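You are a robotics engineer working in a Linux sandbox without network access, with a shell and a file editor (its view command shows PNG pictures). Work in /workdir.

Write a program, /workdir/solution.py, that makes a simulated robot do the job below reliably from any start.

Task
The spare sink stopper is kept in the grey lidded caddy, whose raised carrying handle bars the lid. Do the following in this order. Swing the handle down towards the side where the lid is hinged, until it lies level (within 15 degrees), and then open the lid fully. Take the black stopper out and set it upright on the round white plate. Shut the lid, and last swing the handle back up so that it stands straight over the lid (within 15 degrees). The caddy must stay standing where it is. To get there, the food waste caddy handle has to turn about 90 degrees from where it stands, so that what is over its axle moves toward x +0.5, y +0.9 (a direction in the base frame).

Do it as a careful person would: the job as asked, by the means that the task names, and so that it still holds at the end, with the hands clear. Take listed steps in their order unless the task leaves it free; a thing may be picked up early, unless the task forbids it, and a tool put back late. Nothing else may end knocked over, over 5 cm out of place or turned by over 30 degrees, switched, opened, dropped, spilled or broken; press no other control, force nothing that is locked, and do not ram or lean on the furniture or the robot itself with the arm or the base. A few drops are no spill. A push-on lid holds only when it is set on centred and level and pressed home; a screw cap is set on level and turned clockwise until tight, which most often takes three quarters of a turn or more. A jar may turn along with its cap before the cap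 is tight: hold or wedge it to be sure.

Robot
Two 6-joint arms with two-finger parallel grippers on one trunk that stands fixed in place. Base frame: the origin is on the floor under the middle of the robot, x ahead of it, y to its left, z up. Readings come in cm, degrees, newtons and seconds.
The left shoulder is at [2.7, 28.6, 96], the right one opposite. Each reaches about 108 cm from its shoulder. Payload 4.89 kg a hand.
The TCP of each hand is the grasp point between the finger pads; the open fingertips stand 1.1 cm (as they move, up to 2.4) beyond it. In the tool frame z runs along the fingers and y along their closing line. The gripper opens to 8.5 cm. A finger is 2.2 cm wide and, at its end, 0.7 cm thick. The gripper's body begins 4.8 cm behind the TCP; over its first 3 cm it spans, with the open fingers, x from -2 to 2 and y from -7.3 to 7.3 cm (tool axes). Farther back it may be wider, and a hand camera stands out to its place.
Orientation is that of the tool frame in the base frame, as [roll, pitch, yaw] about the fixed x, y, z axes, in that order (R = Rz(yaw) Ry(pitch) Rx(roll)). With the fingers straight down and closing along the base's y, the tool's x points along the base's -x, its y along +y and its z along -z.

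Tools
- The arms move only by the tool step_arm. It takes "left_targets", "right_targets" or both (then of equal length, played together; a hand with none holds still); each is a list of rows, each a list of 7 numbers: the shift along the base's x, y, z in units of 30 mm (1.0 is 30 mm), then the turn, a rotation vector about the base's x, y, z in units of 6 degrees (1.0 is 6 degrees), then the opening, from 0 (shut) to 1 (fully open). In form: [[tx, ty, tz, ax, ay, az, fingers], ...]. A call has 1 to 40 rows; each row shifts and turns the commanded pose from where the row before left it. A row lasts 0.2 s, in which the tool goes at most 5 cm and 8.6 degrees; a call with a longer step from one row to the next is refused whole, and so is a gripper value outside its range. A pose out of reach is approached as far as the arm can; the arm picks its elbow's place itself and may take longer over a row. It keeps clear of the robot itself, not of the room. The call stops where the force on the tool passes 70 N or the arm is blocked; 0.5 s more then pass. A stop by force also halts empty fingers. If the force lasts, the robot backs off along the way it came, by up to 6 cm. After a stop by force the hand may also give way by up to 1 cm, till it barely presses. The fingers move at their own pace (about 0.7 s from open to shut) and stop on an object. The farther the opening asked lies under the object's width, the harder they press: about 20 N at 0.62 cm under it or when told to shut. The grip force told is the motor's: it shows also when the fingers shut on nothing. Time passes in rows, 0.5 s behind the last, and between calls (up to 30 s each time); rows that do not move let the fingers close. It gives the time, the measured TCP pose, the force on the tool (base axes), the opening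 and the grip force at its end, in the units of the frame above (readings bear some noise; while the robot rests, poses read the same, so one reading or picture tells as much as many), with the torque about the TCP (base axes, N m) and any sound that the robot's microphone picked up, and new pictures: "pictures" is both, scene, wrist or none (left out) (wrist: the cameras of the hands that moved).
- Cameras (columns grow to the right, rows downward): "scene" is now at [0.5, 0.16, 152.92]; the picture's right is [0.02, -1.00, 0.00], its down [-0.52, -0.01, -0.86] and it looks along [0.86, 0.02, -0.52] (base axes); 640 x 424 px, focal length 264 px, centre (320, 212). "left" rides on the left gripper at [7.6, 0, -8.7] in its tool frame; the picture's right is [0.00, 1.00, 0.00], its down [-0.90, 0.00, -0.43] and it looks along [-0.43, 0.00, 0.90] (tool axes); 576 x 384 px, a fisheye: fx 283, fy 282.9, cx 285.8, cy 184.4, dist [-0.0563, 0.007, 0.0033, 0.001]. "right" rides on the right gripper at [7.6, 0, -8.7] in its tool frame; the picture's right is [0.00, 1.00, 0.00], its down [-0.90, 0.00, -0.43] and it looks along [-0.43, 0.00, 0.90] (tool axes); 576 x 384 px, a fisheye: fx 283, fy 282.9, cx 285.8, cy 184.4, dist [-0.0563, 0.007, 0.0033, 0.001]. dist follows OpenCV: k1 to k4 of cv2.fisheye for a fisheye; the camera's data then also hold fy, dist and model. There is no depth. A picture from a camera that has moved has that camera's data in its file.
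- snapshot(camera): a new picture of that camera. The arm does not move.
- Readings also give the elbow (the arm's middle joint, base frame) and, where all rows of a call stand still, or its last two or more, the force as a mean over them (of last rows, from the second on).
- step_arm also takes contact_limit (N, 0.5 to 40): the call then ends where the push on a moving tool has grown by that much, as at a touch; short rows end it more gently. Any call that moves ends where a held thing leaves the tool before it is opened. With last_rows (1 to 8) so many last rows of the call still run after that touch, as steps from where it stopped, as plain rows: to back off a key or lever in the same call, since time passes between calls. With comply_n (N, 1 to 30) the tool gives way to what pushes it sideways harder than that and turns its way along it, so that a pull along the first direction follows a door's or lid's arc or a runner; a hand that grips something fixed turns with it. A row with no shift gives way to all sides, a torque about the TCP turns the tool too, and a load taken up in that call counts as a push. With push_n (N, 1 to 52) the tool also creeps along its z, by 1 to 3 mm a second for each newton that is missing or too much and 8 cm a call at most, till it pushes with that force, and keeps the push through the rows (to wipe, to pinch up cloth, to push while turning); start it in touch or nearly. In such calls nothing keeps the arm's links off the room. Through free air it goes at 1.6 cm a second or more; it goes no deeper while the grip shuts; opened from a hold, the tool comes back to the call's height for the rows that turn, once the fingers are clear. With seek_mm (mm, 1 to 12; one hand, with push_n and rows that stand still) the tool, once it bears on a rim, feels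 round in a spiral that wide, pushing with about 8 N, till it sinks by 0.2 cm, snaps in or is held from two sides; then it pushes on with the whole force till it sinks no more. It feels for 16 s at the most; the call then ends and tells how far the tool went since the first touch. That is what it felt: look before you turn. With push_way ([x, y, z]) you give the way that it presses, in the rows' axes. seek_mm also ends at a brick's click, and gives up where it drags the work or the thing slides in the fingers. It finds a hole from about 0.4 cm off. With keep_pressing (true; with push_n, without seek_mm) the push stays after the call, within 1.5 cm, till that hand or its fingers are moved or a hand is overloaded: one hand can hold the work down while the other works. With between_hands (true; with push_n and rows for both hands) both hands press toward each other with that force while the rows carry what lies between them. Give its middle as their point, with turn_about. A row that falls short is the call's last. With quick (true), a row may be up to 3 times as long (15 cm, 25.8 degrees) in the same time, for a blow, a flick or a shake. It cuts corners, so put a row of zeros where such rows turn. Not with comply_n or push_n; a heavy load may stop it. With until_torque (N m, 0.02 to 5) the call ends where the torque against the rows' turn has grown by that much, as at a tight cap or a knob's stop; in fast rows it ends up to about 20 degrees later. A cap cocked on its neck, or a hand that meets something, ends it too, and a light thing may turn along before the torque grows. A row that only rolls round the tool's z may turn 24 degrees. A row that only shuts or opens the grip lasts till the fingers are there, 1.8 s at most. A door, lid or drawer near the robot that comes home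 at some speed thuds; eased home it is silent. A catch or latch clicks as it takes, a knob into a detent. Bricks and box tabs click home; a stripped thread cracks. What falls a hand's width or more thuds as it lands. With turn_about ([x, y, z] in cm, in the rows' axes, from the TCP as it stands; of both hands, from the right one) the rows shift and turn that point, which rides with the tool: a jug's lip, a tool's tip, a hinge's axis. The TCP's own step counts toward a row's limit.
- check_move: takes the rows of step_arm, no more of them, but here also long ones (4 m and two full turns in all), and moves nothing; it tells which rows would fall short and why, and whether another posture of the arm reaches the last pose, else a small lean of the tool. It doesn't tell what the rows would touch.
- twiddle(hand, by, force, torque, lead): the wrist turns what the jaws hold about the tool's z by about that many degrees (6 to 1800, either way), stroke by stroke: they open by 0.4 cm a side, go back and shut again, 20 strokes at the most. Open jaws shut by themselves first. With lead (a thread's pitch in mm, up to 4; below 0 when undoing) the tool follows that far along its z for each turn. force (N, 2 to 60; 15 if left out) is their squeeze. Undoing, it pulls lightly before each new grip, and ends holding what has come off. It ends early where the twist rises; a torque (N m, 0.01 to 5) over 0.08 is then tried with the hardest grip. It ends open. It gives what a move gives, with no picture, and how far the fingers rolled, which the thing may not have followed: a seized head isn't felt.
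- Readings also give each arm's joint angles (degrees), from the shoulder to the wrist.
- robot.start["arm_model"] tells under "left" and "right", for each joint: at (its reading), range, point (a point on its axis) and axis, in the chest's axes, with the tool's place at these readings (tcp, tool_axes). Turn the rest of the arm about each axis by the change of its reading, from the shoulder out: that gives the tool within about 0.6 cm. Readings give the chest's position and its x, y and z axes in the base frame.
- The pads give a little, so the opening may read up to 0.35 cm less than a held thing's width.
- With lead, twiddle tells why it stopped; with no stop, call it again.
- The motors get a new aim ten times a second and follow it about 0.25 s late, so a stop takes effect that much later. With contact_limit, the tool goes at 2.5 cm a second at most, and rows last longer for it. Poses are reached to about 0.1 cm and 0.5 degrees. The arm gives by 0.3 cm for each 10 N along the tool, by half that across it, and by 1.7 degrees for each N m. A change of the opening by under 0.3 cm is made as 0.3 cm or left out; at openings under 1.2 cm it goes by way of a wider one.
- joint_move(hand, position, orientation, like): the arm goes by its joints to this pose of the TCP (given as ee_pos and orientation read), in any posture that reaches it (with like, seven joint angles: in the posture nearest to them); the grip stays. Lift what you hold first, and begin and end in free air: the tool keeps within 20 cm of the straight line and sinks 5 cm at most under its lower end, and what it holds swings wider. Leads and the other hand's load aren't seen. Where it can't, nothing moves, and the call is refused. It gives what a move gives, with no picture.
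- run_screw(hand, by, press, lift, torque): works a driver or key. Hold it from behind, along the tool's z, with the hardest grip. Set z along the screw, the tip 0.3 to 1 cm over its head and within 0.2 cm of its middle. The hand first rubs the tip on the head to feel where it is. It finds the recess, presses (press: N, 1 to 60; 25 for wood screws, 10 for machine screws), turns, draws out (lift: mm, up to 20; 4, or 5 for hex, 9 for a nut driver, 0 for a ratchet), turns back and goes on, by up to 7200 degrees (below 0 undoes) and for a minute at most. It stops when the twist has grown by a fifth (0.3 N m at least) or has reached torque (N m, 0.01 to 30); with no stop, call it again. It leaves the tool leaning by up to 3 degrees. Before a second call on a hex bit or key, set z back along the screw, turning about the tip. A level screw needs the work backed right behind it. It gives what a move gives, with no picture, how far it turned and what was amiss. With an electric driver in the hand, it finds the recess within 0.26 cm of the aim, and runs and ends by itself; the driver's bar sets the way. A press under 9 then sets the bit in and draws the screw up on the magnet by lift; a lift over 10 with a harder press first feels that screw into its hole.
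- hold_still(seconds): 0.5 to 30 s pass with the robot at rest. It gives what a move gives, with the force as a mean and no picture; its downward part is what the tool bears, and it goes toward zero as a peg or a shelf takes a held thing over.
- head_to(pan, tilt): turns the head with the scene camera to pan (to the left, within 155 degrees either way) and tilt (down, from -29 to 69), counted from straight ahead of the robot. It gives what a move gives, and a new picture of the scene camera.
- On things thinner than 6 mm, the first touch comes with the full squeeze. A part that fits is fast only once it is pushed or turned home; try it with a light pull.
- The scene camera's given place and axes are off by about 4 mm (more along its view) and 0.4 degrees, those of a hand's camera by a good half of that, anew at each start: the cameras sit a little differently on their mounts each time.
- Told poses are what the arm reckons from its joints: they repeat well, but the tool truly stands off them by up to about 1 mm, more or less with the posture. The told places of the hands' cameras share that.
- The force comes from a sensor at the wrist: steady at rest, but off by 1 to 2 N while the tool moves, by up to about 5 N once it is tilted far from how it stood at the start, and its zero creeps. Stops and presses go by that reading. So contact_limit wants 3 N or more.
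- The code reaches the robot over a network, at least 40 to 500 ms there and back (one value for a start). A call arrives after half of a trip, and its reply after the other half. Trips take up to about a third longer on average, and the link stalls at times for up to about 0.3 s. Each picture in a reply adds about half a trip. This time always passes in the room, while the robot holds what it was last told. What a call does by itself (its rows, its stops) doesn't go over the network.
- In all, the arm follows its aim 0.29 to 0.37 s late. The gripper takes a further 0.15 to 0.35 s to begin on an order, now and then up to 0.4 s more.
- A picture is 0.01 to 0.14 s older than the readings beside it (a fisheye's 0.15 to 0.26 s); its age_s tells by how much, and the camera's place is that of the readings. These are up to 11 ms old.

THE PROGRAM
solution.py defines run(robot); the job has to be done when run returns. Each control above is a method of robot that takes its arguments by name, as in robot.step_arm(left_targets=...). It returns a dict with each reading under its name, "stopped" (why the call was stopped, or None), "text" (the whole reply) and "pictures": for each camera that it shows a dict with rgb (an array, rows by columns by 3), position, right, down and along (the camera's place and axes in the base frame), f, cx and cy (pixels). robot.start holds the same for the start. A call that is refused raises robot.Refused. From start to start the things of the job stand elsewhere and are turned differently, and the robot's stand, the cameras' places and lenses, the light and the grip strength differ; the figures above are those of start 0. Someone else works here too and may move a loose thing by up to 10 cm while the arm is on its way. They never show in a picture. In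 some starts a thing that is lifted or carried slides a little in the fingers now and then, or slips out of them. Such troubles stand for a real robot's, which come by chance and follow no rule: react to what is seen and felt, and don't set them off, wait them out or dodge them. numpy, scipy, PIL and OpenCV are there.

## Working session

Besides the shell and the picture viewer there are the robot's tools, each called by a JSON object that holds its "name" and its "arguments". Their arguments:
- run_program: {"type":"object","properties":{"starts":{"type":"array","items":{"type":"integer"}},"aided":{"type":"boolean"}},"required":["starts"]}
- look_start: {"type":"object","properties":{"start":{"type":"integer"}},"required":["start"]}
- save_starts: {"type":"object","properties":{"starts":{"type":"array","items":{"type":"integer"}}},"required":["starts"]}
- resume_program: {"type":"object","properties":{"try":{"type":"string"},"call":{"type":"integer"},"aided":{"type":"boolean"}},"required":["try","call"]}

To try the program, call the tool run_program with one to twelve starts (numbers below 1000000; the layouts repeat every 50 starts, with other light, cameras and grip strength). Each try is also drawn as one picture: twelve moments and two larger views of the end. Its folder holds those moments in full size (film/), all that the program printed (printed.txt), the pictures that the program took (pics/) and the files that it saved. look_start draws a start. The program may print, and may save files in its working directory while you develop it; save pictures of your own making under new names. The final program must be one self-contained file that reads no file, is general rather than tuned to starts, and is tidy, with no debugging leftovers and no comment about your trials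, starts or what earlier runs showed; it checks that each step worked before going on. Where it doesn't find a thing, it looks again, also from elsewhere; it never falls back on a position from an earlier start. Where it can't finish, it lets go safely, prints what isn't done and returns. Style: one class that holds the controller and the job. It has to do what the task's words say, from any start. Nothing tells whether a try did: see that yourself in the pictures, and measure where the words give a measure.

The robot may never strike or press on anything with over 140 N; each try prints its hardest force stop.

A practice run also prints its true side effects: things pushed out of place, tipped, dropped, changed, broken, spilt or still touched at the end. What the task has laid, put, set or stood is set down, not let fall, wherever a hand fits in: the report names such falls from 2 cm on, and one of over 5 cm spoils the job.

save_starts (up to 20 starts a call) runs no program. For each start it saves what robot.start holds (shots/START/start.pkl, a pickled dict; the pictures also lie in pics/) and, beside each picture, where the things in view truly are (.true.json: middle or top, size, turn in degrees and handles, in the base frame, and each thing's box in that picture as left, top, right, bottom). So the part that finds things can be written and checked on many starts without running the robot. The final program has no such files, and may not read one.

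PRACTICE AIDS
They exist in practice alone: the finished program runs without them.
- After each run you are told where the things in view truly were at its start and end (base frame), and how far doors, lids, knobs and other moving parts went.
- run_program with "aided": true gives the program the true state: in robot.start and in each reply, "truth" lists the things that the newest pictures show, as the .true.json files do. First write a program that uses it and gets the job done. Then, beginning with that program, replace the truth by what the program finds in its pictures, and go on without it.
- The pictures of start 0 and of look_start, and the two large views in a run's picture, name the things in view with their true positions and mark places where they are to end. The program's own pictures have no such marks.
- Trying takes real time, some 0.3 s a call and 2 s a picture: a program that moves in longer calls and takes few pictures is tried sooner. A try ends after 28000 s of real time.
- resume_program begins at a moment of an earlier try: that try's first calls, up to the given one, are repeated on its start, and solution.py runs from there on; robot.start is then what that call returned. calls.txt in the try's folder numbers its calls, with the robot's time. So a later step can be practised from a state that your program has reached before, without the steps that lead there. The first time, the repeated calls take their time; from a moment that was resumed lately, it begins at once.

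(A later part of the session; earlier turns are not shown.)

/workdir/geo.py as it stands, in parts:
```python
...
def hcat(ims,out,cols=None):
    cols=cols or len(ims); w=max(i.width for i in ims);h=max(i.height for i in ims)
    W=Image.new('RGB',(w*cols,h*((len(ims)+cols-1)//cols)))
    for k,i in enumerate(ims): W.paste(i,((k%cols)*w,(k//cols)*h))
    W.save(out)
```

```bash
cd /workdir && cat clr.py ik1.py mont.py summ.py; ls runs; ls shots/0 shots/0/pics; cat shots/0/pics/*scene.true.json | head -c 3500
```

```text
from ik1 import *
def rr(u,v,a,b,r):
    x=np.abs(u)-(a-r);y=np.abs(v)-(b-r)
    return np.hypot(np.maximum(x,0),np.maximum(y,0))+np.minimum(np.maximum(x,y),0)-r
def slab(d,z,z0,z1):
    e=np.maximum(z0-z,z-z1); return np.hypot(np.maximum(d,0),np.maximum(e,0))+np.minimum(np.maximum(d,e),0)
def sdf(P):
    u,v,z=P.T; k=np.clip((z-91.5)/17.7,0,1)
    return np.minimum(slab(rr(u,v,11.05,9.65,3.9),z,109.2,111.8),slab(rr(u,v,8.3+2.2*k,7.2+1.9*k,3.3),z,91.5,109.2))
def handpts(w):
    P=[]
    for s in (1,-1):
        for x in np.linspace(-1.1,1.1,5):
            for z,t in [(2.4,0.75),(1.5,0.8),(0.5,1.2),(-1,1.5)]:
                P+=[(x,s*w/2,z),(x,s*(w/2+t),z)]
        for x in (-1.9,0,1.9): P+=[(x,s*(w/2+2.9),-2),(x,s*(w/2+4),-4.5),(x,s*6.8,-7)]
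    for y in (-1.8,1.8): P+=[(6.3,y,-9.2),(8.8,y,-8),(10,y,-10.5)]
    for y in (-3,3): P+=[(-5.9,y,-7.9),(-5.9,y,-12.3)]
    return np.array(P)
def hp(b,t,lean,u,depth,lagf,out=0):
    R=b.ori(-(t-lagf(t)),0,lean); a=np.radians(t)
    bar=b.W(u,12.7*np.sin(a),107.5+12.7*np.cos(a))
    return bar-R[:,2]*(2.4-depth+out),R
if __name__=='__main__':
  b,st=mk(0)
  for name,lean,u,depth,lagf in [('old',15,-4,1.7,lambda t:t*40/90),
     ('a',35,-10,1.7,lambda t:np.interp(t,[0,45,75,94],[0,0,15,30])),
     ('b',35,-10.5,1.7,lambda t:np.interp(t,[0,45,75,94],[0,0,15,30])),
     ('c',40,-11,1.9,lambda t:np.interp(t,[0,45,75,94],[0,5,15,30])),
     ('d',40,-11,1.9,lambda t:np.interp(t,[0,45,75,94],[0,10,22,35])),
     ('e',30,-10.5,1.5,lambda t:np.interp(t,[0,45,75,94],[0,5,20,35]))]:
    for w in (2.2,3.2):
      c=[]
      for t in range(50,95,4):
        p,R=hp(b,t,lean,u,depth,lagf); P=(handpts(w)@R.T+p-b.O)@b.C; c.append(sdf(P).min())
      print(name,w,np.round(c,1))
  lagf=lambda t:np.interp(t,[0,45,75,94],[0,10,22,35])
  for i in [22,30,3,6]:
    b,st=mk(i); show(b,st,'left',[hp(b,t,40,-11,1.9,lagf) for t in (0,60,94)]+[hp(b,94,40,-11,1.9,lagf,6)])
from geo import *
import base
from base import rot,Z
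np.set_printoptions(suppress=True,linewidth=200)
def mk(i):
    class R: pass
    r=R(); r.start=load_start(i); r.start['truth']=list(truth(i).values())
    return base.B(r),r.start
def lidR(b,phi,psi,dl):
    z=np.array([np.sin(np.radians(psi))*np.cos(np.radians(dl)),np.cos(np.radians(psi))*np.cos(np.radians(dl)),-np.sin(np.radians(dl))])
    x=np.array([np.cos(np.radians(psi)),-np.sin(np.radians(psi)),0])
    return b.C@rot([1,0,0],-phi)@np.array([x,np.cross(z,x),z]).T
def path(a,q,w0,w1,n=8):
    rv=Rot.from_matrix(w1[1]@w0[1].T).as_rotvec()
    for k in range(1,n+1):
        q,ok=a.ik(w0[0]+(w1[0]-w0[0])*k/n,Rot.from_rotvec(rv*k/n).as_matrix()@w0[1],q)
    return q,ok
def show(b,st,h,ws):
    a=Arm(st,h);q=a.q0; w0=a.fk(q)
    for w in ws:
        q,ok=path(a,q,w0,w);w0=w; t,_,P,A=a.fk(q,True)
        print(h,ok,q.round(),w[0].round(),'elb',P[2].round(),'w1',(P[3]+0).round(),P[4].round(),'wc',(t-24.2*w[1][:,2]).round())
if __name__=='__main__':
  for i in [30,22,3,6]:
    b,st=mk(i);W=b.W; print(i,b.O)
    ws=[(W(-4,12.7*np.sin(np.radians(t)),107.5+12.7*np.cos(np.radians(t))),b.ori(-t*50/90,0,20)) for t in [0,45,90]]
    ws+=[(W(-20,-5,125),b.ori(0,60,45))]
    ws+=[(W(-4,9.5-20.5*np.cos(np.radians(f)),110.4+20.5*np.sin(np.radians(f))),lidR(b,f,60,12)) for f in [0,30,60,90,108]]
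    show(b,st,'left',ws)
import sys,glob
from PIL import Image,ImageDraw
def mont(files,out,cols=3,scale=1.0):
    ims=[Image.open(f).convert('RGB') for f in files]
    w=int(max(i.width for i in ims)*scale);h=int(max(i.height for i in ims)*scale)
    W=Image.new('RGB',(w*cols,h*((len(ims)+cols-1)//cols)))
    for k,(i,f) in enumerate(zip(ims,files)):
        i=i.resize((int(i.width*scale),int(i.height*scale)),Image.BICUBIC); ImageDraw.Draw(i).text((3,3),'/'.join(f.split('/')[-3::2]),fill=(255,255,0))
        W.paste(i,((k%cols)*w,(k//cols)*h))
    W.save(out)
if __name__=='__main__':
    mont(sys.argv[3:],'v/m.png',int(sys.argv[1]),float(sys.argv[2]))
import pickle,json,glob,numpy as np,os
for i in range(60):
    if not os.path.exists(f'shots/{i}'): continue
    s=pickle.load(open(f'shots/{i}/start.pkl','rb'))
    th={}
    for c in ['scene','left','right']:
        for t in json.load(open(f'shots/{i}/pics/000_{c}.true.json'))['things']: th.setdefault(t['name'],t)
    h=th.get('food waste caddy handle');l=th.get('food waste caddy lid')
    o=[(k,v['centre'],v.get('size'),v.get('foot_top_z')) for k,v in th.items() if 'caddy' not in k]
    print(i,'H',h['pivot'],h['handles'][0][2],round(np.degrees(np.arctan2(h['axis'][1],h['axis'][0]))),h['now'],h['shut_open'],'L',round(np.hypot(l['pivot'][0]-h['pivot'][0],l['pivot'][1]-h['pivot'][1]),1),l['pivot'][2],round(np.hypot(l['handles'][0][0]-h['pivot'][0],l['handles'][0][1]-h['pivot'][1]),1),l['handles'][0][2],'dir',round(np.degrees(np.arctan2(l['pivot'][1]-h['pivot'][1],l['pivot'][0]-h['pivot'][0]))),l['shut_open'],o, s['chest position'],s['head pan, tilt'])
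003_start0
004_start0
005_start22
006_start1
006_start2
006_start3
006_start30
006_start6
006_start9
007_start1
007_start6
shots/0:
pics
start.pkl

shots/0/pics:
000_left.json
000_left.png
000_left.true.json
000_right.json
000_right.png
000_right.true.json
000_scene.json
000_scene.png
000_scene.true.json
{"time_s": 0.0, "things": [{"name": "food waste caddy handle", "centre": [67.0, 10.0, 116.9], "handles": [[67.0, 10.0, 120.2]], "moves": "turns", "axis": [0.87, -0.5, 0.0], "pivot": [67.0, 10.0, 107.5], "now": 0.0, "shut_open": [-94.0, 94.0], "box": [260, 174, 315, 247]}, {"name": "food waste caddy lid", "centre": [67.0, 9.9, 111.0], "handles": [[62.0, 1.2, 110.8]], "moves": "turns", "axis": [-0.87, 0.5, 0.0], "pivot": [71.8, 18.2, 110.4], "now": -0.0, "shut_open": [0.0, 108.0], "box": [248, 195, 333, 243]}, {"name": "side plate", "centre": [55.4, -23.8, 92.5], "size": [20.0, 19.7, 2.0], "yaw": 172.0, "tilt": 0, "foot_top_z": [91.5, 93.5], "box": [371, 265, 442, 318]}]}
```

```bash
cd /workdir && python mont.py 3 1.0 shots/0/pics/000_scene.png shots/0/pics/000_left.png shots/0/pics/000_right.png shots/7/pics/000_scene.png shots/7/pics/000_left.png shots/7/pics/000_right.png shots/13/pics/000_scene.png shots/13/pics/000_left.png shots/13/pics/000_right.png
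```

```text
(no output)
```

View /workdir/v/m.png

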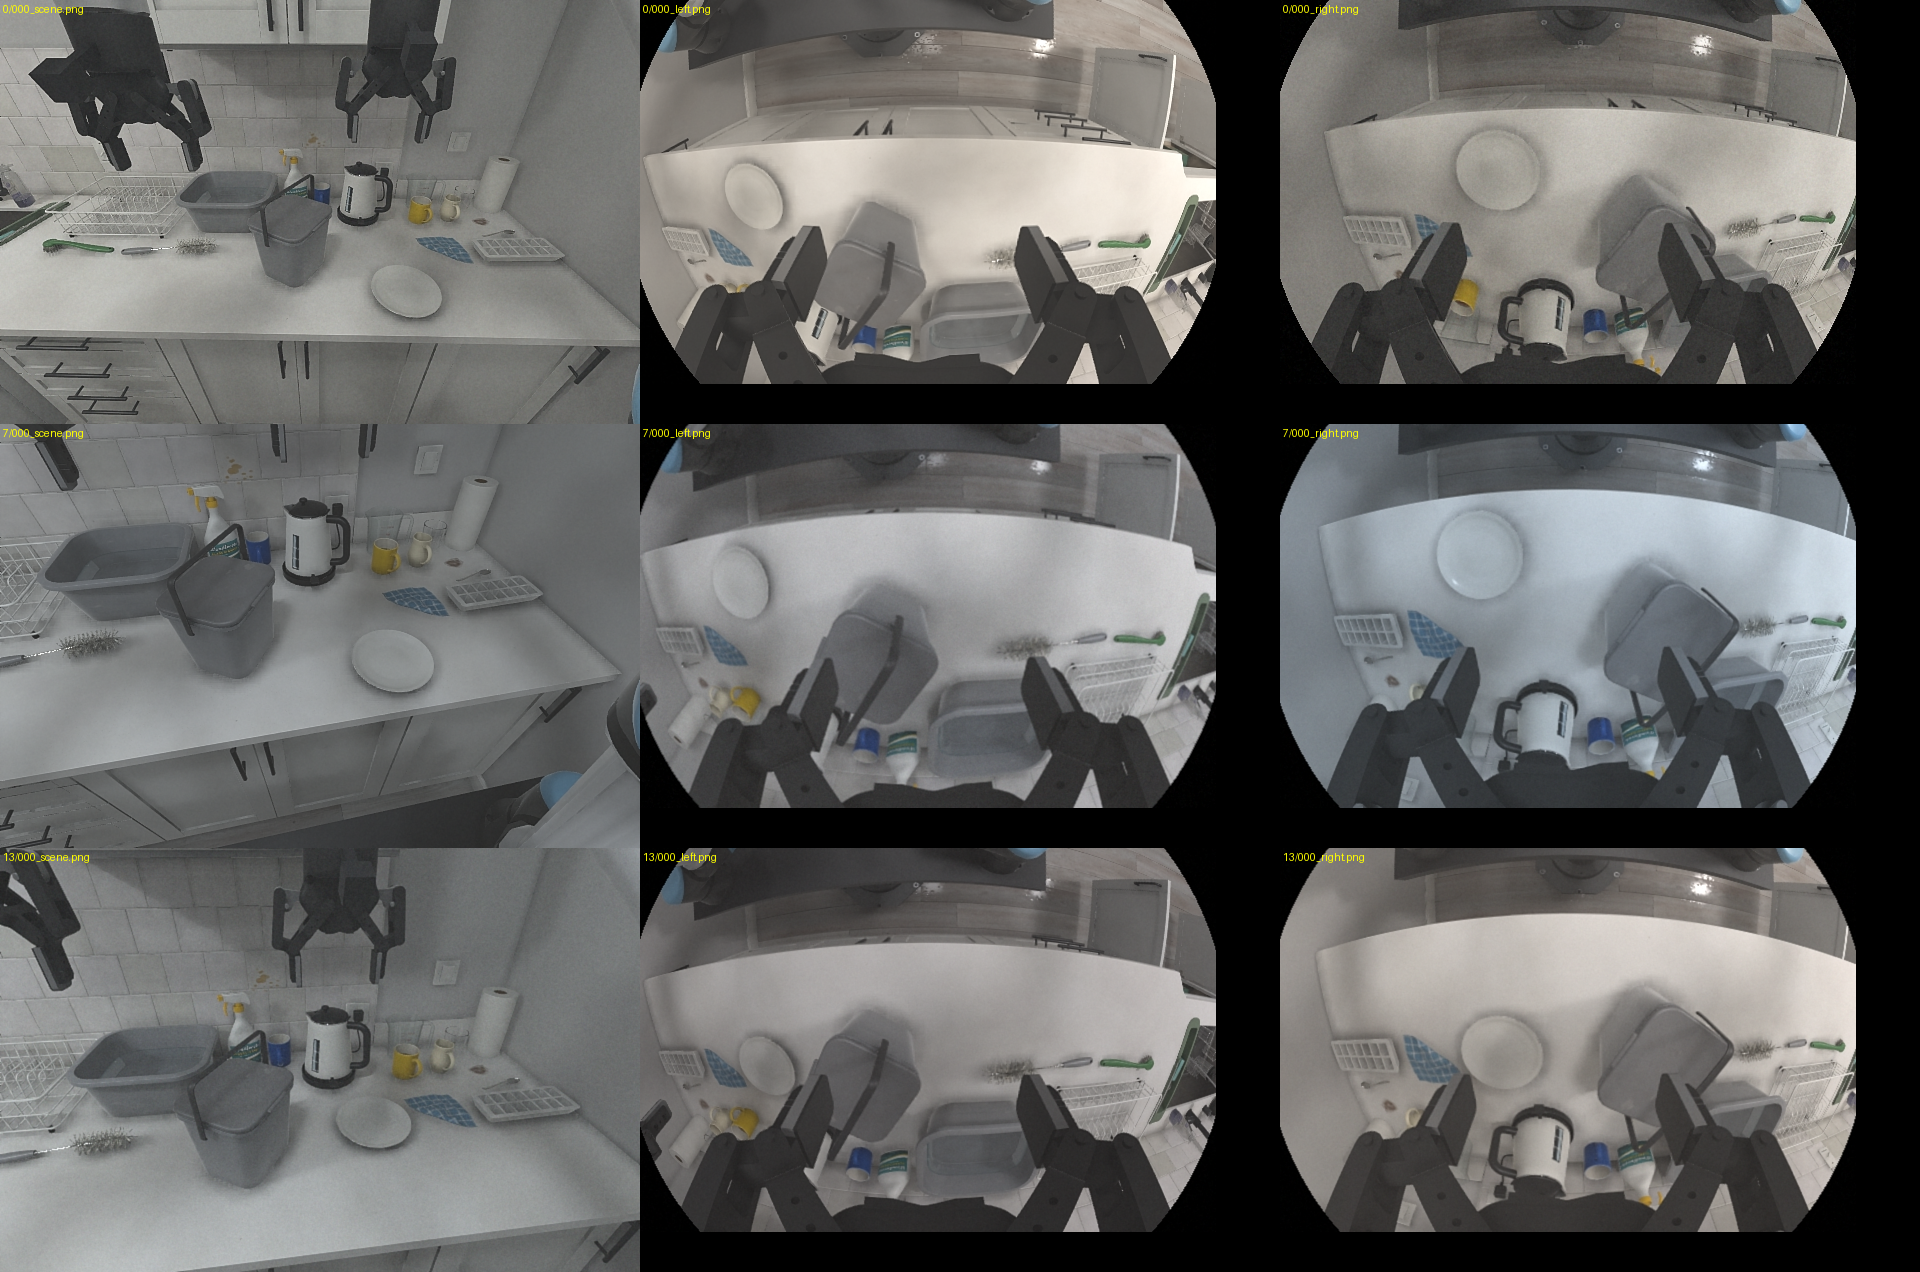

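```bash
cd /workdir && cat > dbv.py <<'EOF'
import sys,pickle
from geo import *
def db(i,run='006'): return pickle.load(open(f'runs/{run}_start{i}/db.pkl','rb'))
if __name__=='__main__':
    d=db(int(sys.argv[1])); ims=[]
    for e in d:
        if e['cam'] in sys.argv[2].split(','):
            im=Image.fromarray(e['pic']['rgb']); ImageDraw.Draw(im).text((3,3),e['tag'],fill=(255,255,0)); ims.append(im)
    hcat(ims,'v/m.png',3)
EOF
python dbv.py 3 left
```

```text
(no output)
```

View /workdir/v/m.png

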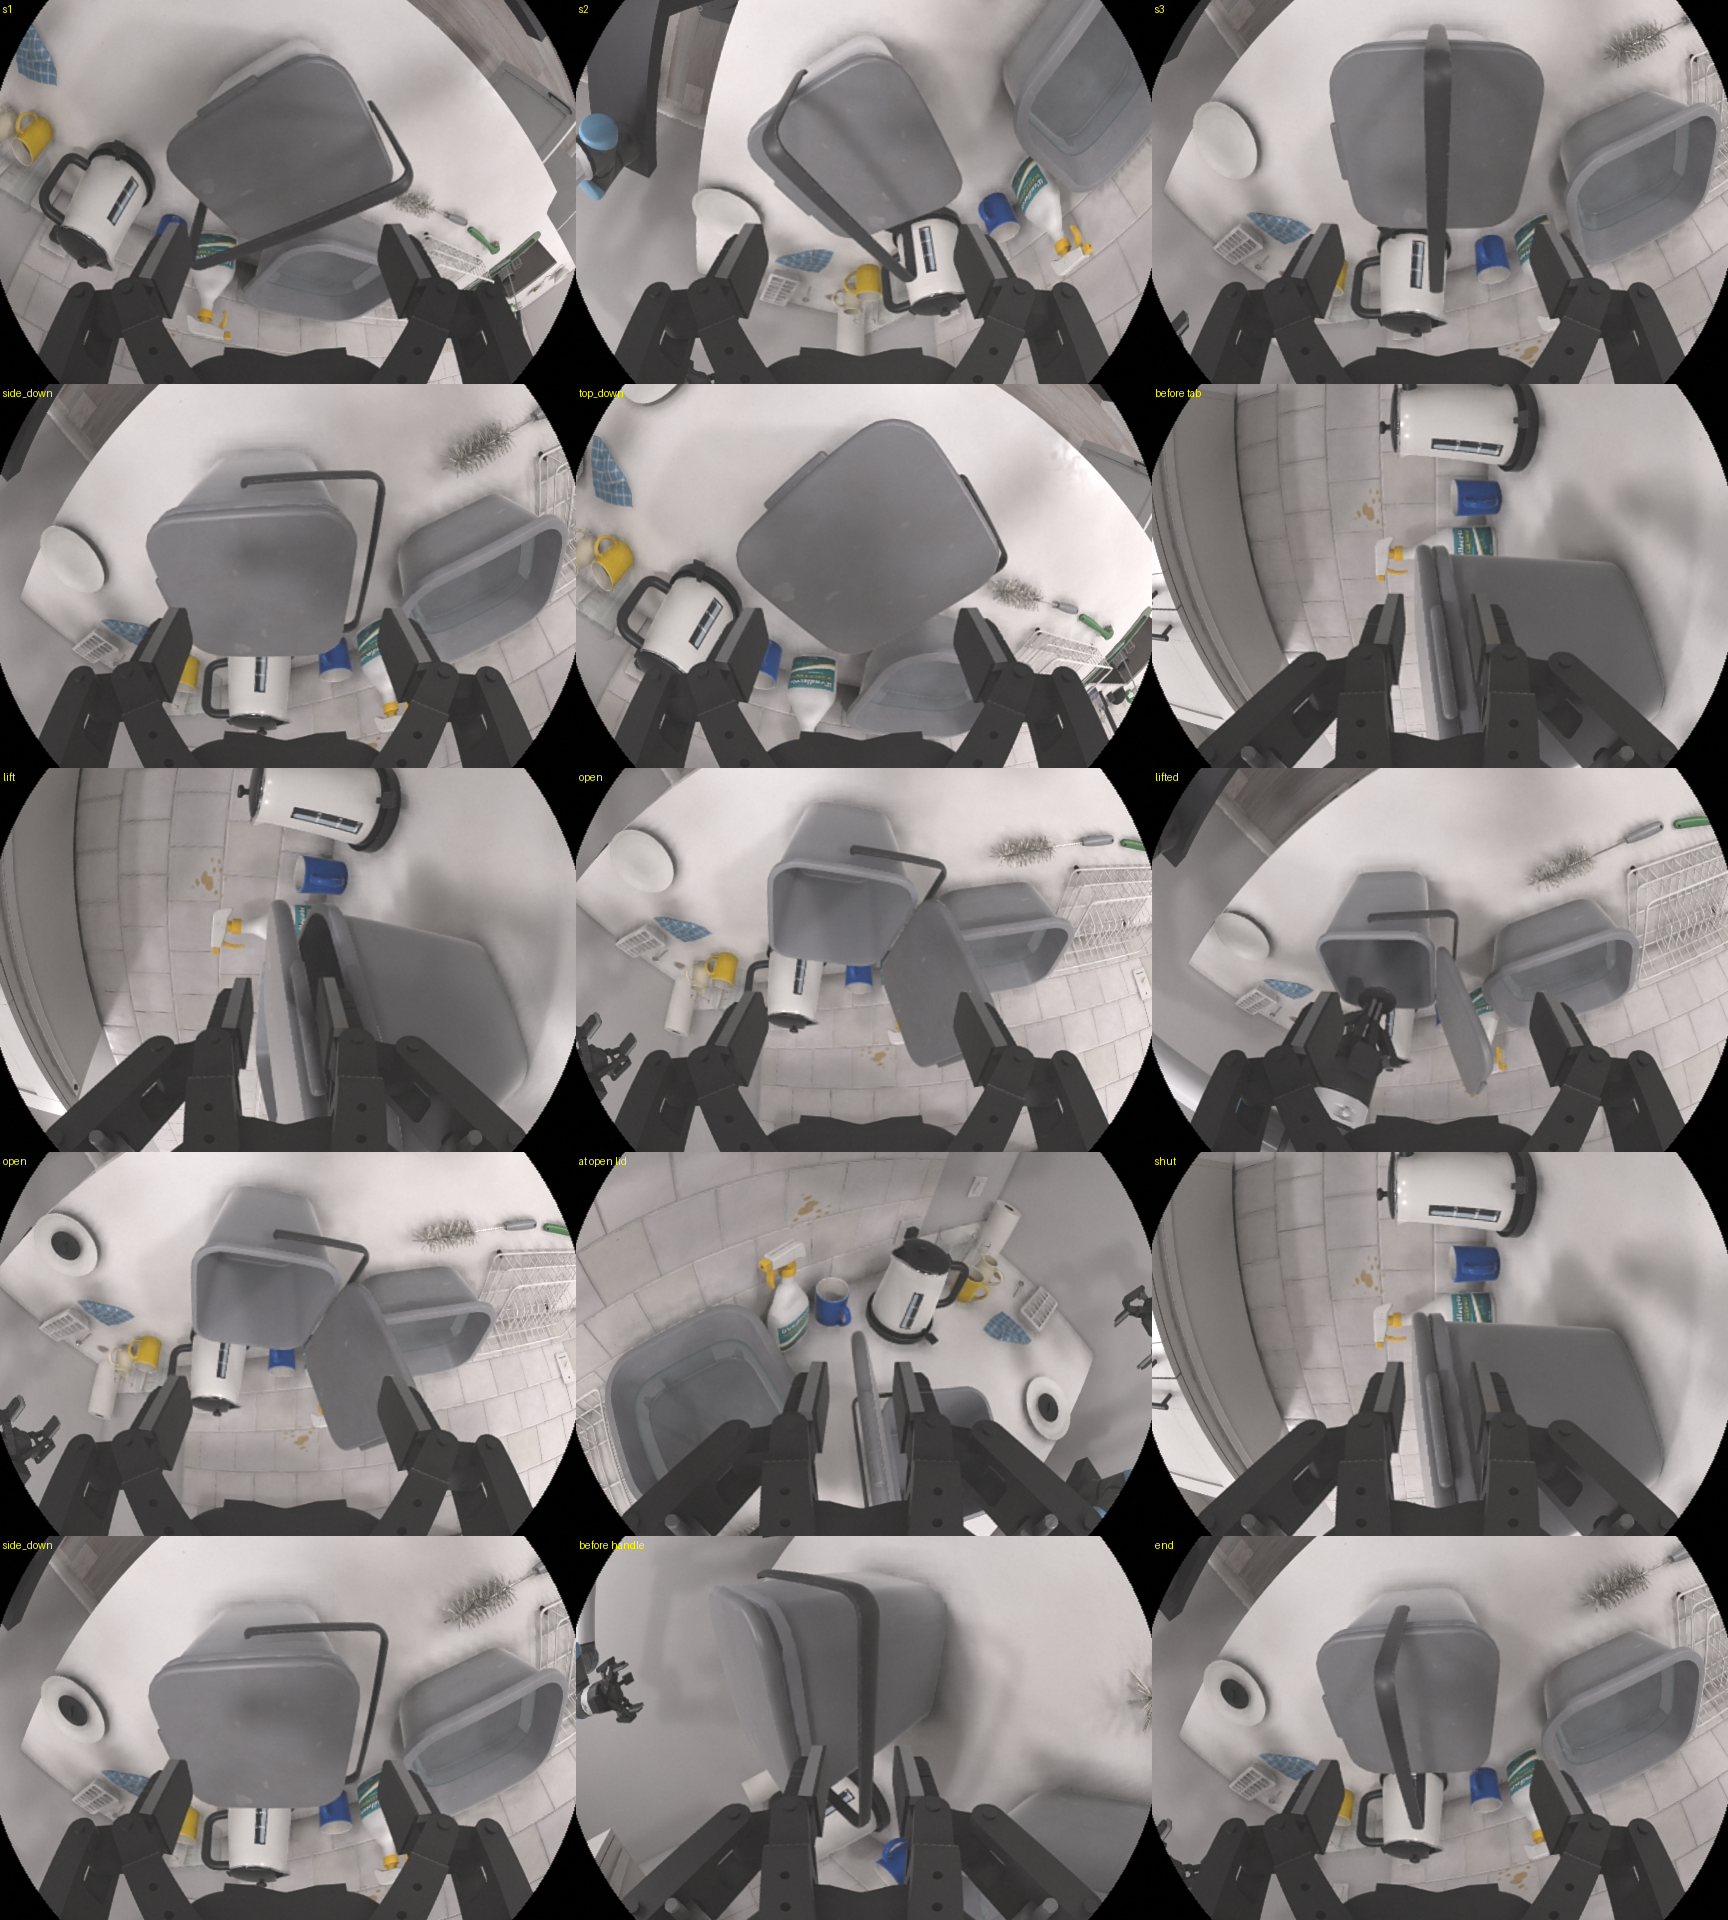

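```bash
cd /workdir && python - <<'EOF'
from dbv import *
ims=[]
for i in (3,9,2):
    for e in db(i):
        if e['cam']=='right' and e['tag'] in ('plate','in0','in1','in2','over plate','placed'):
            im=Image.fromarray(e['pic']['rgb']); ImageDraw.Draw(im).text((3,3),f"{i} {e['tag']}",fill=(255,255,0)); ims.append(im)
hcat(ims[:12],'v/m.png',3)
EOF
```

```text
(no output)
```

View /workdir/v/m.png

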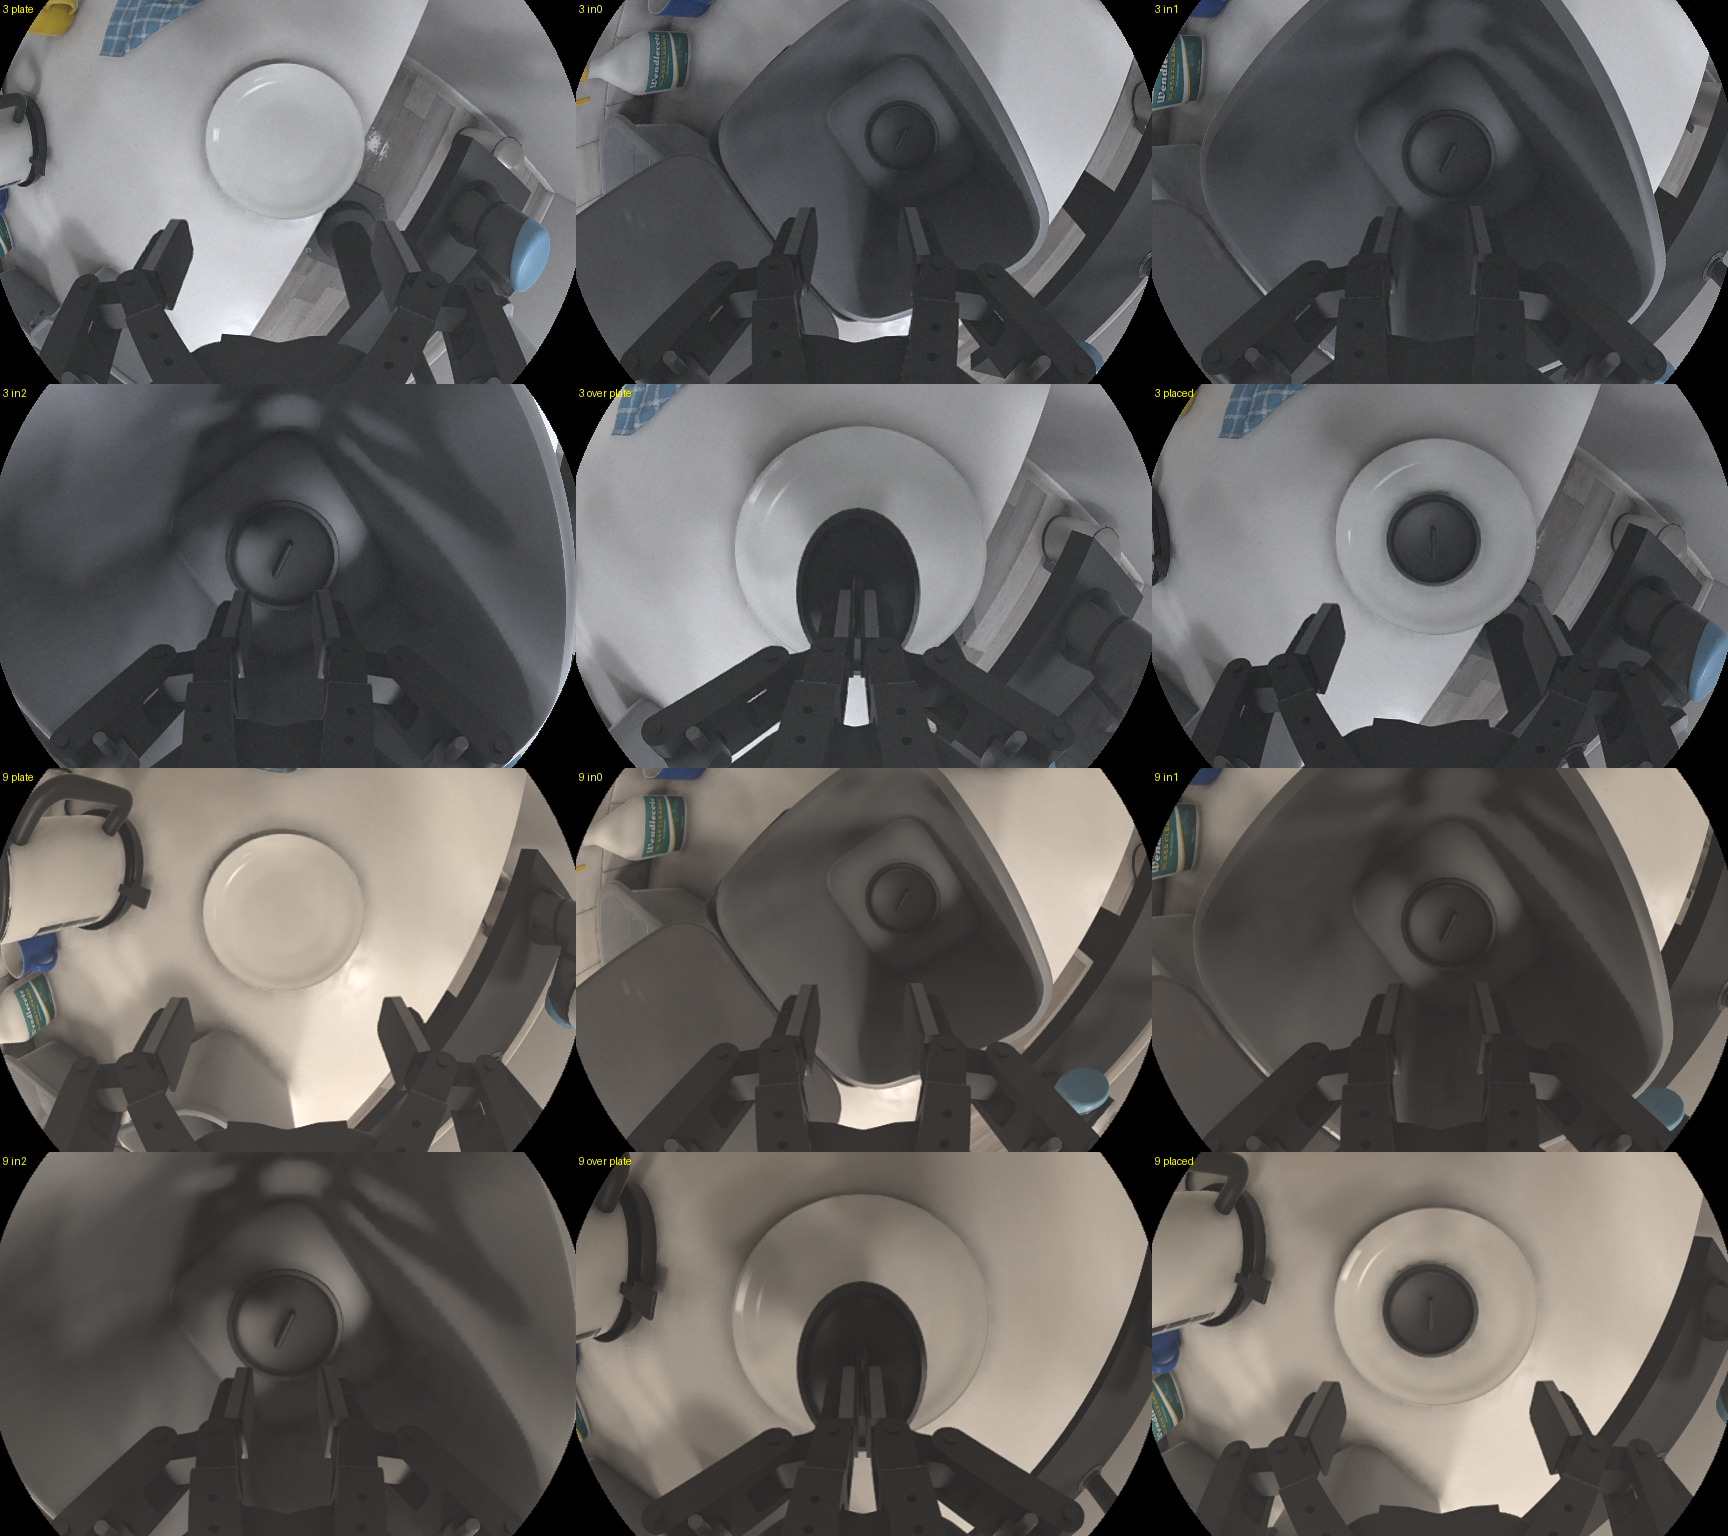

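```bash
cd /workdir && cat > vis.py <<'EOF'
import cv2, numpy as np
from scipy.spatial import ConvexHull
from scipy.spatial.transform import Rotation
X,Y,Z=np.eye(3)
def rot(axis,deg):
    a=np.asarray(axis,float); return Rotation.from_rotvec(a/np.linalg.norm(a)*np.radians(deg)).as_matrix()
def ring(a,b,r,h,n=6):
    t=np.linspace(0,np.pi/2,n); q=np.c_[a-r+r*np.cos(t),b-r+r*np.sin(t)]
    p=np.vstack([q,q[::-1]*[-1,1],-q,q[::-1]*[1,-1]])
    return np.c_[p,np.full(len(p),h)]
def box(xs,ys,zs): return np.array([(x,y,z) for x in xs for y in ys for z in zs],float)
class Solid:
    def __init__(s,pts,joint=None):
        h=ConvexHull(pts); s.pts=pts; s.eq=h.equations; s.joint=joint; s.mid=pts.mean(0)
        f,k=np.nonzero(h.neighbors>np.arange(len(h.neighbors))[:,None])
        s.faces=np.c_[f,h.neighbors[f,k]]
        s.ends=pts[np.c_[h.simplices[f,(k+1)%3],h.simplices[f,(k+2)%3]]]
    def outline(s,eye,pitch=0.5):
        front=s.eq[:,:3]@eye+s.eq[:,3]>0
        e=s.ends[front[s.faces[:,0]]!=front[s.faces[:,1]]]
        L=np.linalg.norm(e[:,1]-e[:,0],axis=1); c=np.cumsum(L)
        at=np.arange(pitch/2,c[-1],pitch); i=np.searchsorted(c,at)
        d=e[i,1]-e[i,0]; P=e[i,1]-d*((c[i]-at)/L[i])[:,None]
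        N=np.cross(d,P-eye); N/=np.linalg.norm(N,axis=1,keepdims=True)
        N*=np.sign(np.sum(N*(P-s.mid),1))[:,None]
        return P,N
    def hit(s,eye,P):
        rate=(P-eye)@s.eq[:,:3].T; off=-(s.eq[:,:3]@eye+s.eq[:,3])
        t=off/np.where(np.abs(rate)<1e-9,1e-9,rate)
        enter=np.where(rate<0,t,0).max(1); leave=np.where(rate>=0,t,np.inf).min(1)
        return np.where(enter<leave,enter,np.inf)
SHAPE=dict(la=11.0,lb=9.62,lr=4.0,l0=18.9,l1=19.7,l2=20.1,lin=0.4,fa=10.9,fb=9.5,fr=3.9,f0=17.7,ta=10.4,tb=9.0,ba=8.3,bb=7.2,br=3.2,tr=3.6,
 tab=10.4,tabw=3.5,hr=12.7,hw=0.65,ht=0.27,hu=11.9)
def build(S):
    g=type('S',(),S)
    out=[Solid(np.vstack([ring(g.la,g.lb,g.lr,g.l0),ring(g.la,g.lb,g.lr,g.l1),ring(g.la-g.lin,g.lb-g.lin,g.lr-g.lin,g.l2)]),'lid'),
      Solid(box((-g.tabw,g.tabw),(-g.tab,-9),(18.9,19.65)),'lid'),
      Solid(np.vstack([ring(g.fa,g.fb,g.fr,g.f0),ring(g.fa,g.fb,g.fr,18.88)])),
      Solid(np.vstack([ring(g.ba,g.bb,g.br,0.2),ring(g.ta,g.tb,g.tr,g.f0)])),
      Solid(box((-10.4,10.4),(-g.hw,g.hw),(16+g.hr-g.ht,16+g.hr+g.ht)),'handle')]
    for s in (-1,1): out.append(Solid(box((s*(g.hu-g.ht),s*(g.hu+g.ht)),(-g.hw,g.hw),(16,27.2)),'handle'))
    return out
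JOINTS={'handle':np.array([0,0,16.0]),'lid':np.array([0,9.55,18.9])}
def project(v,P):
    c=(P-v['eye'])@v['axes'].T; x,y,z=c[...,0],c[...,1],c[...,2]
    r=np.hypot(x,y)+1e-9
    if v['dist'] is None: k=1/np.maximum(z,1e-3)
    else:
        t=np.arctan2(r,z); k=t*np.polyval([*v['dist'][::-1],1],t*t)/r
    return np.stack([x*k,y*k],-1)*v['focal']+v['centre']
def sample(img,uv):
    uv=np.clip(uv,-9,9999).astype(np.float32)
    return cv2.remap(img,uv[...,0],uv[...,1],cv2.INTER_LINEAR,borderMode=cv2.BORDER_CONSTANT,borderValue=np.nan)
def hand_boxes(w):
    tip=np.interp(w,[3,5,8.5],[2.4,2.1,1.1]); out=[box((-4.2,4.2),(-4.5,4.5),(-30,-5.2))]
    for s in (-1,1):
        h=w/2
        out.append(np.vstack([box((-1.3,1.3),(s*(h-0.2),s*(h+1)),(tip+0.2,)),box((-1.4,1.4),(s*(h-0.2),s*(h+1.8)),(tip-4,))]))
        out.append(np.vstack([box((-1.9,1.9),(s*(h-0.2),s*(h+3.2)),(tip-4,)),box((-2.1,2.1),(s*0.5,s*7.3),(-7,))]))
    return out
def view(pic,cam,tool,width):
    g=cv2.GaussianBlur(pic['rgb'].astype(np.float32).mean(2),(0,0),1.0)
    v=dict(cam=cam,eye=np.array(pic['position'],float),axes=np.array([pic['right'],pic['down'],pic['along']],float),
           focal=np.array([pic['f'],pic.get('fy',pic['f'])]),centre=np.array([pic['cx'],pic['cy']]),
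           dist=np.array(pic['dist']) if pic.get('model')=='fisheye' else None,rgb=pic['rgb'])
    mask=(g<12).astype(np.uint8)
    for h in ('left','right'):
        p,R=tool[h]
        for b in hand_boxes(width[h]):
            P=b@R.T+p
            if h==cam: P=np.vstack([P*t+P[::-1]*(1-t) for t in (0,.5)]); P=P[(P-v['eye'])@v['axes'][2]>0]
            elif ((P-v['eye'])@v['axes'][2]).min()<1: continue
            cv2.fillConvexPoly(mask,cv2.convexHull(np.clip(project(v,P),-3000,3000).astype(np.int32)),1)
    g[cv2.dilate(mask,np.ones((7,7),np.uint8))>0]=np.nan
    v['grey']=g; v['told']=(v['eye'].copy(),v['axes'].copy())
    return v
def mounted(v,m):
    e,A=v['told']
    return dict(v,eye=e+m[:3]@A,axes=A@Rotation.from_rotvec(m[3:]@A).as_matrix().T)
def place(st,joint):
    R=rot(Z,st['yaw']); o=st['origin']
    if joint is None: return R,o
    Q=rot(X,-st[joint]); p=JOINTS[joint]
    return R@Q,o+R@(p-Q@p)
def outline(solids,st,v,pitch=0.5):
    fr=[place(st,s.joint) for s in solids]; out=[]
    for s,(R,o) in zip(solids,fr):
        P,N=s.outline((v['eye']-o)@R,pitch); P=P@R.T+o; N=N@R.T
        keep=np.ones(len(P),bool)
        for t,(Q,q) in zip(solids,fr):
            if t is not s:
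                d=t.hit((v['eye']-q)@Q,(P+0.03*N-q)@Q)
                keep&=(d>1) if s.joint=='handle' and t.joint!='handle' else np.isinf(d)
        out.append((P[keep],N[keep],np.full(keep.sum(),s.joint or 'body',dtype='U6')))
    return [np.concatenate(x) for x in zip(*out)]
def edges(v,P,N,reach):
    px=np.linalg.norm(P-v['eye'],axis=1)/v['focal'][0]
    s=np.arange(-reach-1.5,reach+1.51,0.5)
    prof=sample(v['grey'],project(v,P[:,None]+N[:,None]*(px[:,None]*s)[...,None]))
    g=(prof[:,4:]-prof[:,:-4]); s=s[2:-2]; lev=(prof[:,4:]+prof[:,:-4])/2
    seen=np.isfinite(g[:,len(s)//2]); g=np.nan_to_num(g); lev=np.nan_to_num(lev,nan=1)
    pk=(g[:,1:-1]>=g[:,:-2])&(g[:,1:-1]>g[:,2:])
    c=np.where(pk,np.minimum(g/lev,0.15+0.2*g/lev)[:,1:-1],0)*(1-0.5*(s[1:-1]/reach)**2)
    i=c.argmax(1)+1; k=np.arange(len(P))
    a,b,d=g[k,i-1],g[k,i],g[k,i+1]
    off=s[i]+0.25*np.clip((a-d)/np.minimum(a-2*b+d,-1e-6),-1,1)
    strength=np.where(c.max(1)>0,b/lev[k,i],0)
    return off,strength,px,seen
def fit(solids,st,views,mount,free,reaches=(14,9,6,4,3,3),prior=None):
    st=dict(st); mount={k:m.copy() for k,m in mount.items()}
    cams=[c for c in mount if c in free]
    sig=np.r_[[9 if 'xy' in free else 1e-4]*2,9 if 'z' in free else 1e-4,[0.5 if k in free else 1e-6 for k in ('yaw','handle','lid')],([0.25]*3+[0.005]*3)*len(cams)]
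    for reach in reaches:
        H=np.diag(1/sig**2); b=np.zeros(len(sig))
        for k,c in enumerate(cams): b[6+6*k:12+6*k]=-mount[c]/sig[6:12]**2
        u=rot(Z,st['yaw'])[:,0]; stats=[]
        for v0 in views:
            v=mounted(v0,mount[v0['cam']])
            P,N,J=outline(solids,st,v); off,g,px,seen=edges(v,P,N,reach)
            A=np.zeros((len(P),len(sig))); A[:,:3]=N; A[:,3]=np.cross(P-st['origin'],N)@Z
            for k,j in ((4,'handle'),(5,'lid')):
                A[:,k]=(J==j)*(np.cross(P-st['origin']-rot(Z,st['yaw'])@JOINTS[j],N)@-u)
            if v['cam'] in cams:
                k=6+6*cams.index(v['cam']); A[:,k:k+6]=-np.c_[N@v['axes'].T,np.cross(P-v['eye'],N)@v['axes'].T]
            A/=px[:,None]
            w=seen*np.clip((g-0.03)/0.07,0,1)/(1+(off/(0.3*reach))**2)**2/6
            H+=A.T@(A*w[:,None]); b+=A.T@(w*off)
            stats.append((P,N,J,off,g,px,seen,w))
        d=np.linalg.solve(H,b)
        st.update(origin=st['origin']+d[:3],yaw=st['yaw']+np.degrees(d[3]),handle=st['handle']+np.degrees(d[4]),lid=st['lid']+np.degrees(d[5]))
        for k,c in enumerate(cams): mount[c]+=d[6+6*k:12+6*k]
    return st,mount,stats,np.sqrt(np.diag(np.linalg.inv(H)))
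def support(stats,joint=None):
    n=g=0
    for P,N,J,off,gr,px,seen,w in stats:
        m=seen&((J==joint) if joint else True); n+=m.sum(); g+=(m&(np.abs(off)<1.5)&(gr>0.04)).sum()
    return g/max(n,1)
def draw(v,stat,scale=2):
    from PIL import Image,ImageDraw
    P,N,J,off,g,px,seen,w=stat
    rgb=v['rgb'].copy(); rgb[np.isnan(v['grey']),2]=110
    im=Image.fromarray(rgb).resize((rgb.shape[1]*scale,rgb.shape[0]*scale),Image.BICUBIC); d=ImageDraw.Draw(im)
    for uv,o,gg,se in zip((project(v,P)+0.5)*scale,off,g,seen):
        c=(0,0,255) if not se else (255,255,0) if gg<0.04 else (0,255,0) if abs(o)<0.8 else (255,0,0) if o>0 else (255,0,255)
        d.ellipse([uv[0]-1,uv[1]-1,uv[0]+1,uv[1]+1],fill=c)
    return im
EOF
cat > t1.py <<'EOF'
from vis import *
import dbv,geo,time
np.set_printoptions(suppress=True,linewidth=200,precision=2)
def tstate(e):
    h=e['truth']['food waste caddy handle'];l=e['truth']['food waste caddy lid']
    return dict(origin=np.array(h['pivot'])-[0,0,16],yaw=np.degrees(np.arctan2(h['axis'][1],h['axis'][0])),handle=-h['now'],lid=l['now'])
def V(e): return view(e['pic'],e['cam'],e['tool'],e['width'])
if __name__=='__main__':
  sol=build(SHAPE)
  for i in (1,2,3,6,9,30):
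    d=dbv.db(i); es=[e for e in d if e['tag'] in('s1','s2','s3')]
    st=tstate(es[0]); t=time.time()
    s,m,stats,sd=fit(sol,dict(st,origin=st['origin']+[0.8,-0.7,0],yaw=st['yaw']+3),[V(e) for e in es],{'left':np.zeros(6)},('xy','z','yaw','handle','left'))
    print(i,(s['origin']-st['origin'])@rot(Z,-30),round(s['yaw'],2),round(s['handle'],2),m['left']*[1,1,1,57,57,57],round(support(stats),2),sd[:3],round(time.time()-t,1), [e['truth']['food waste caddy handle']['now'] for e in d][:6])
    if i==3: geo.hcat([draw(mounted(V(e),m['left']),x) for e,x in zip(es,stats)],'v/m.png',2)
EOF
python t1.py
```

```text
1 [ 0.55  0.32 -0.14] -27.36 -1.91 [ 0.09 -0.12 -0.1   0.    0.02 -0.02] 0.3 [0.08 0.09 0.27] 0.3 [0.0, 0.0, 0.0, -94.0, -94.0, -94.0]
2 [ 0.09 -0.12 -0.15] -29.89 0.07 [-0.01 -0.24 -0.24  0.19  0.06  0.02] 0.69 [0.04 0.06 0.26] 0.3 [0.0, 0.0, 0.0, -94.0, -94.0, -94.0]
3 [ 0.61 -0.39 -0.13] -29.66 0.19 [-0.17  0.03  0.04  0.06 -0.21  0.02] 0.59 [0.04 0.07 0.25] 0.2 [0.0, 0.0, 0.0, -94.0, -94.0, -94.0]
6 [0.31 0.12 0.14] -29.93 -0.31 [ 0.04 -0.03 -0.02  0.12 -0.08  0.02] 0.65 [0.04 0.05 0.26] 0.2 [0.0, 0.0, 0.0, -94.0, -94.0, -94.0]
9 [ 0.87  0.08 -0.42] -28.24 -1.04 [ 0.03  0.07  0.07 -0.03 -0.01 -0.01] 0.27 [0.07 0.08 0.27] 0.2 [0.0, 0.0, 0.0, -94.0, -94.0, -94.0]
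30 [ 0.58 -0.05 -0.  ] -29.54 -0.15 [-0.08 -0.05 -0.05  0.04 -0.04  0.04] 0.43 [0.08 0.08 0.26] 0.2 [0.0, 0.0, 0.0, -94.0, -94.0, -94.0]
```

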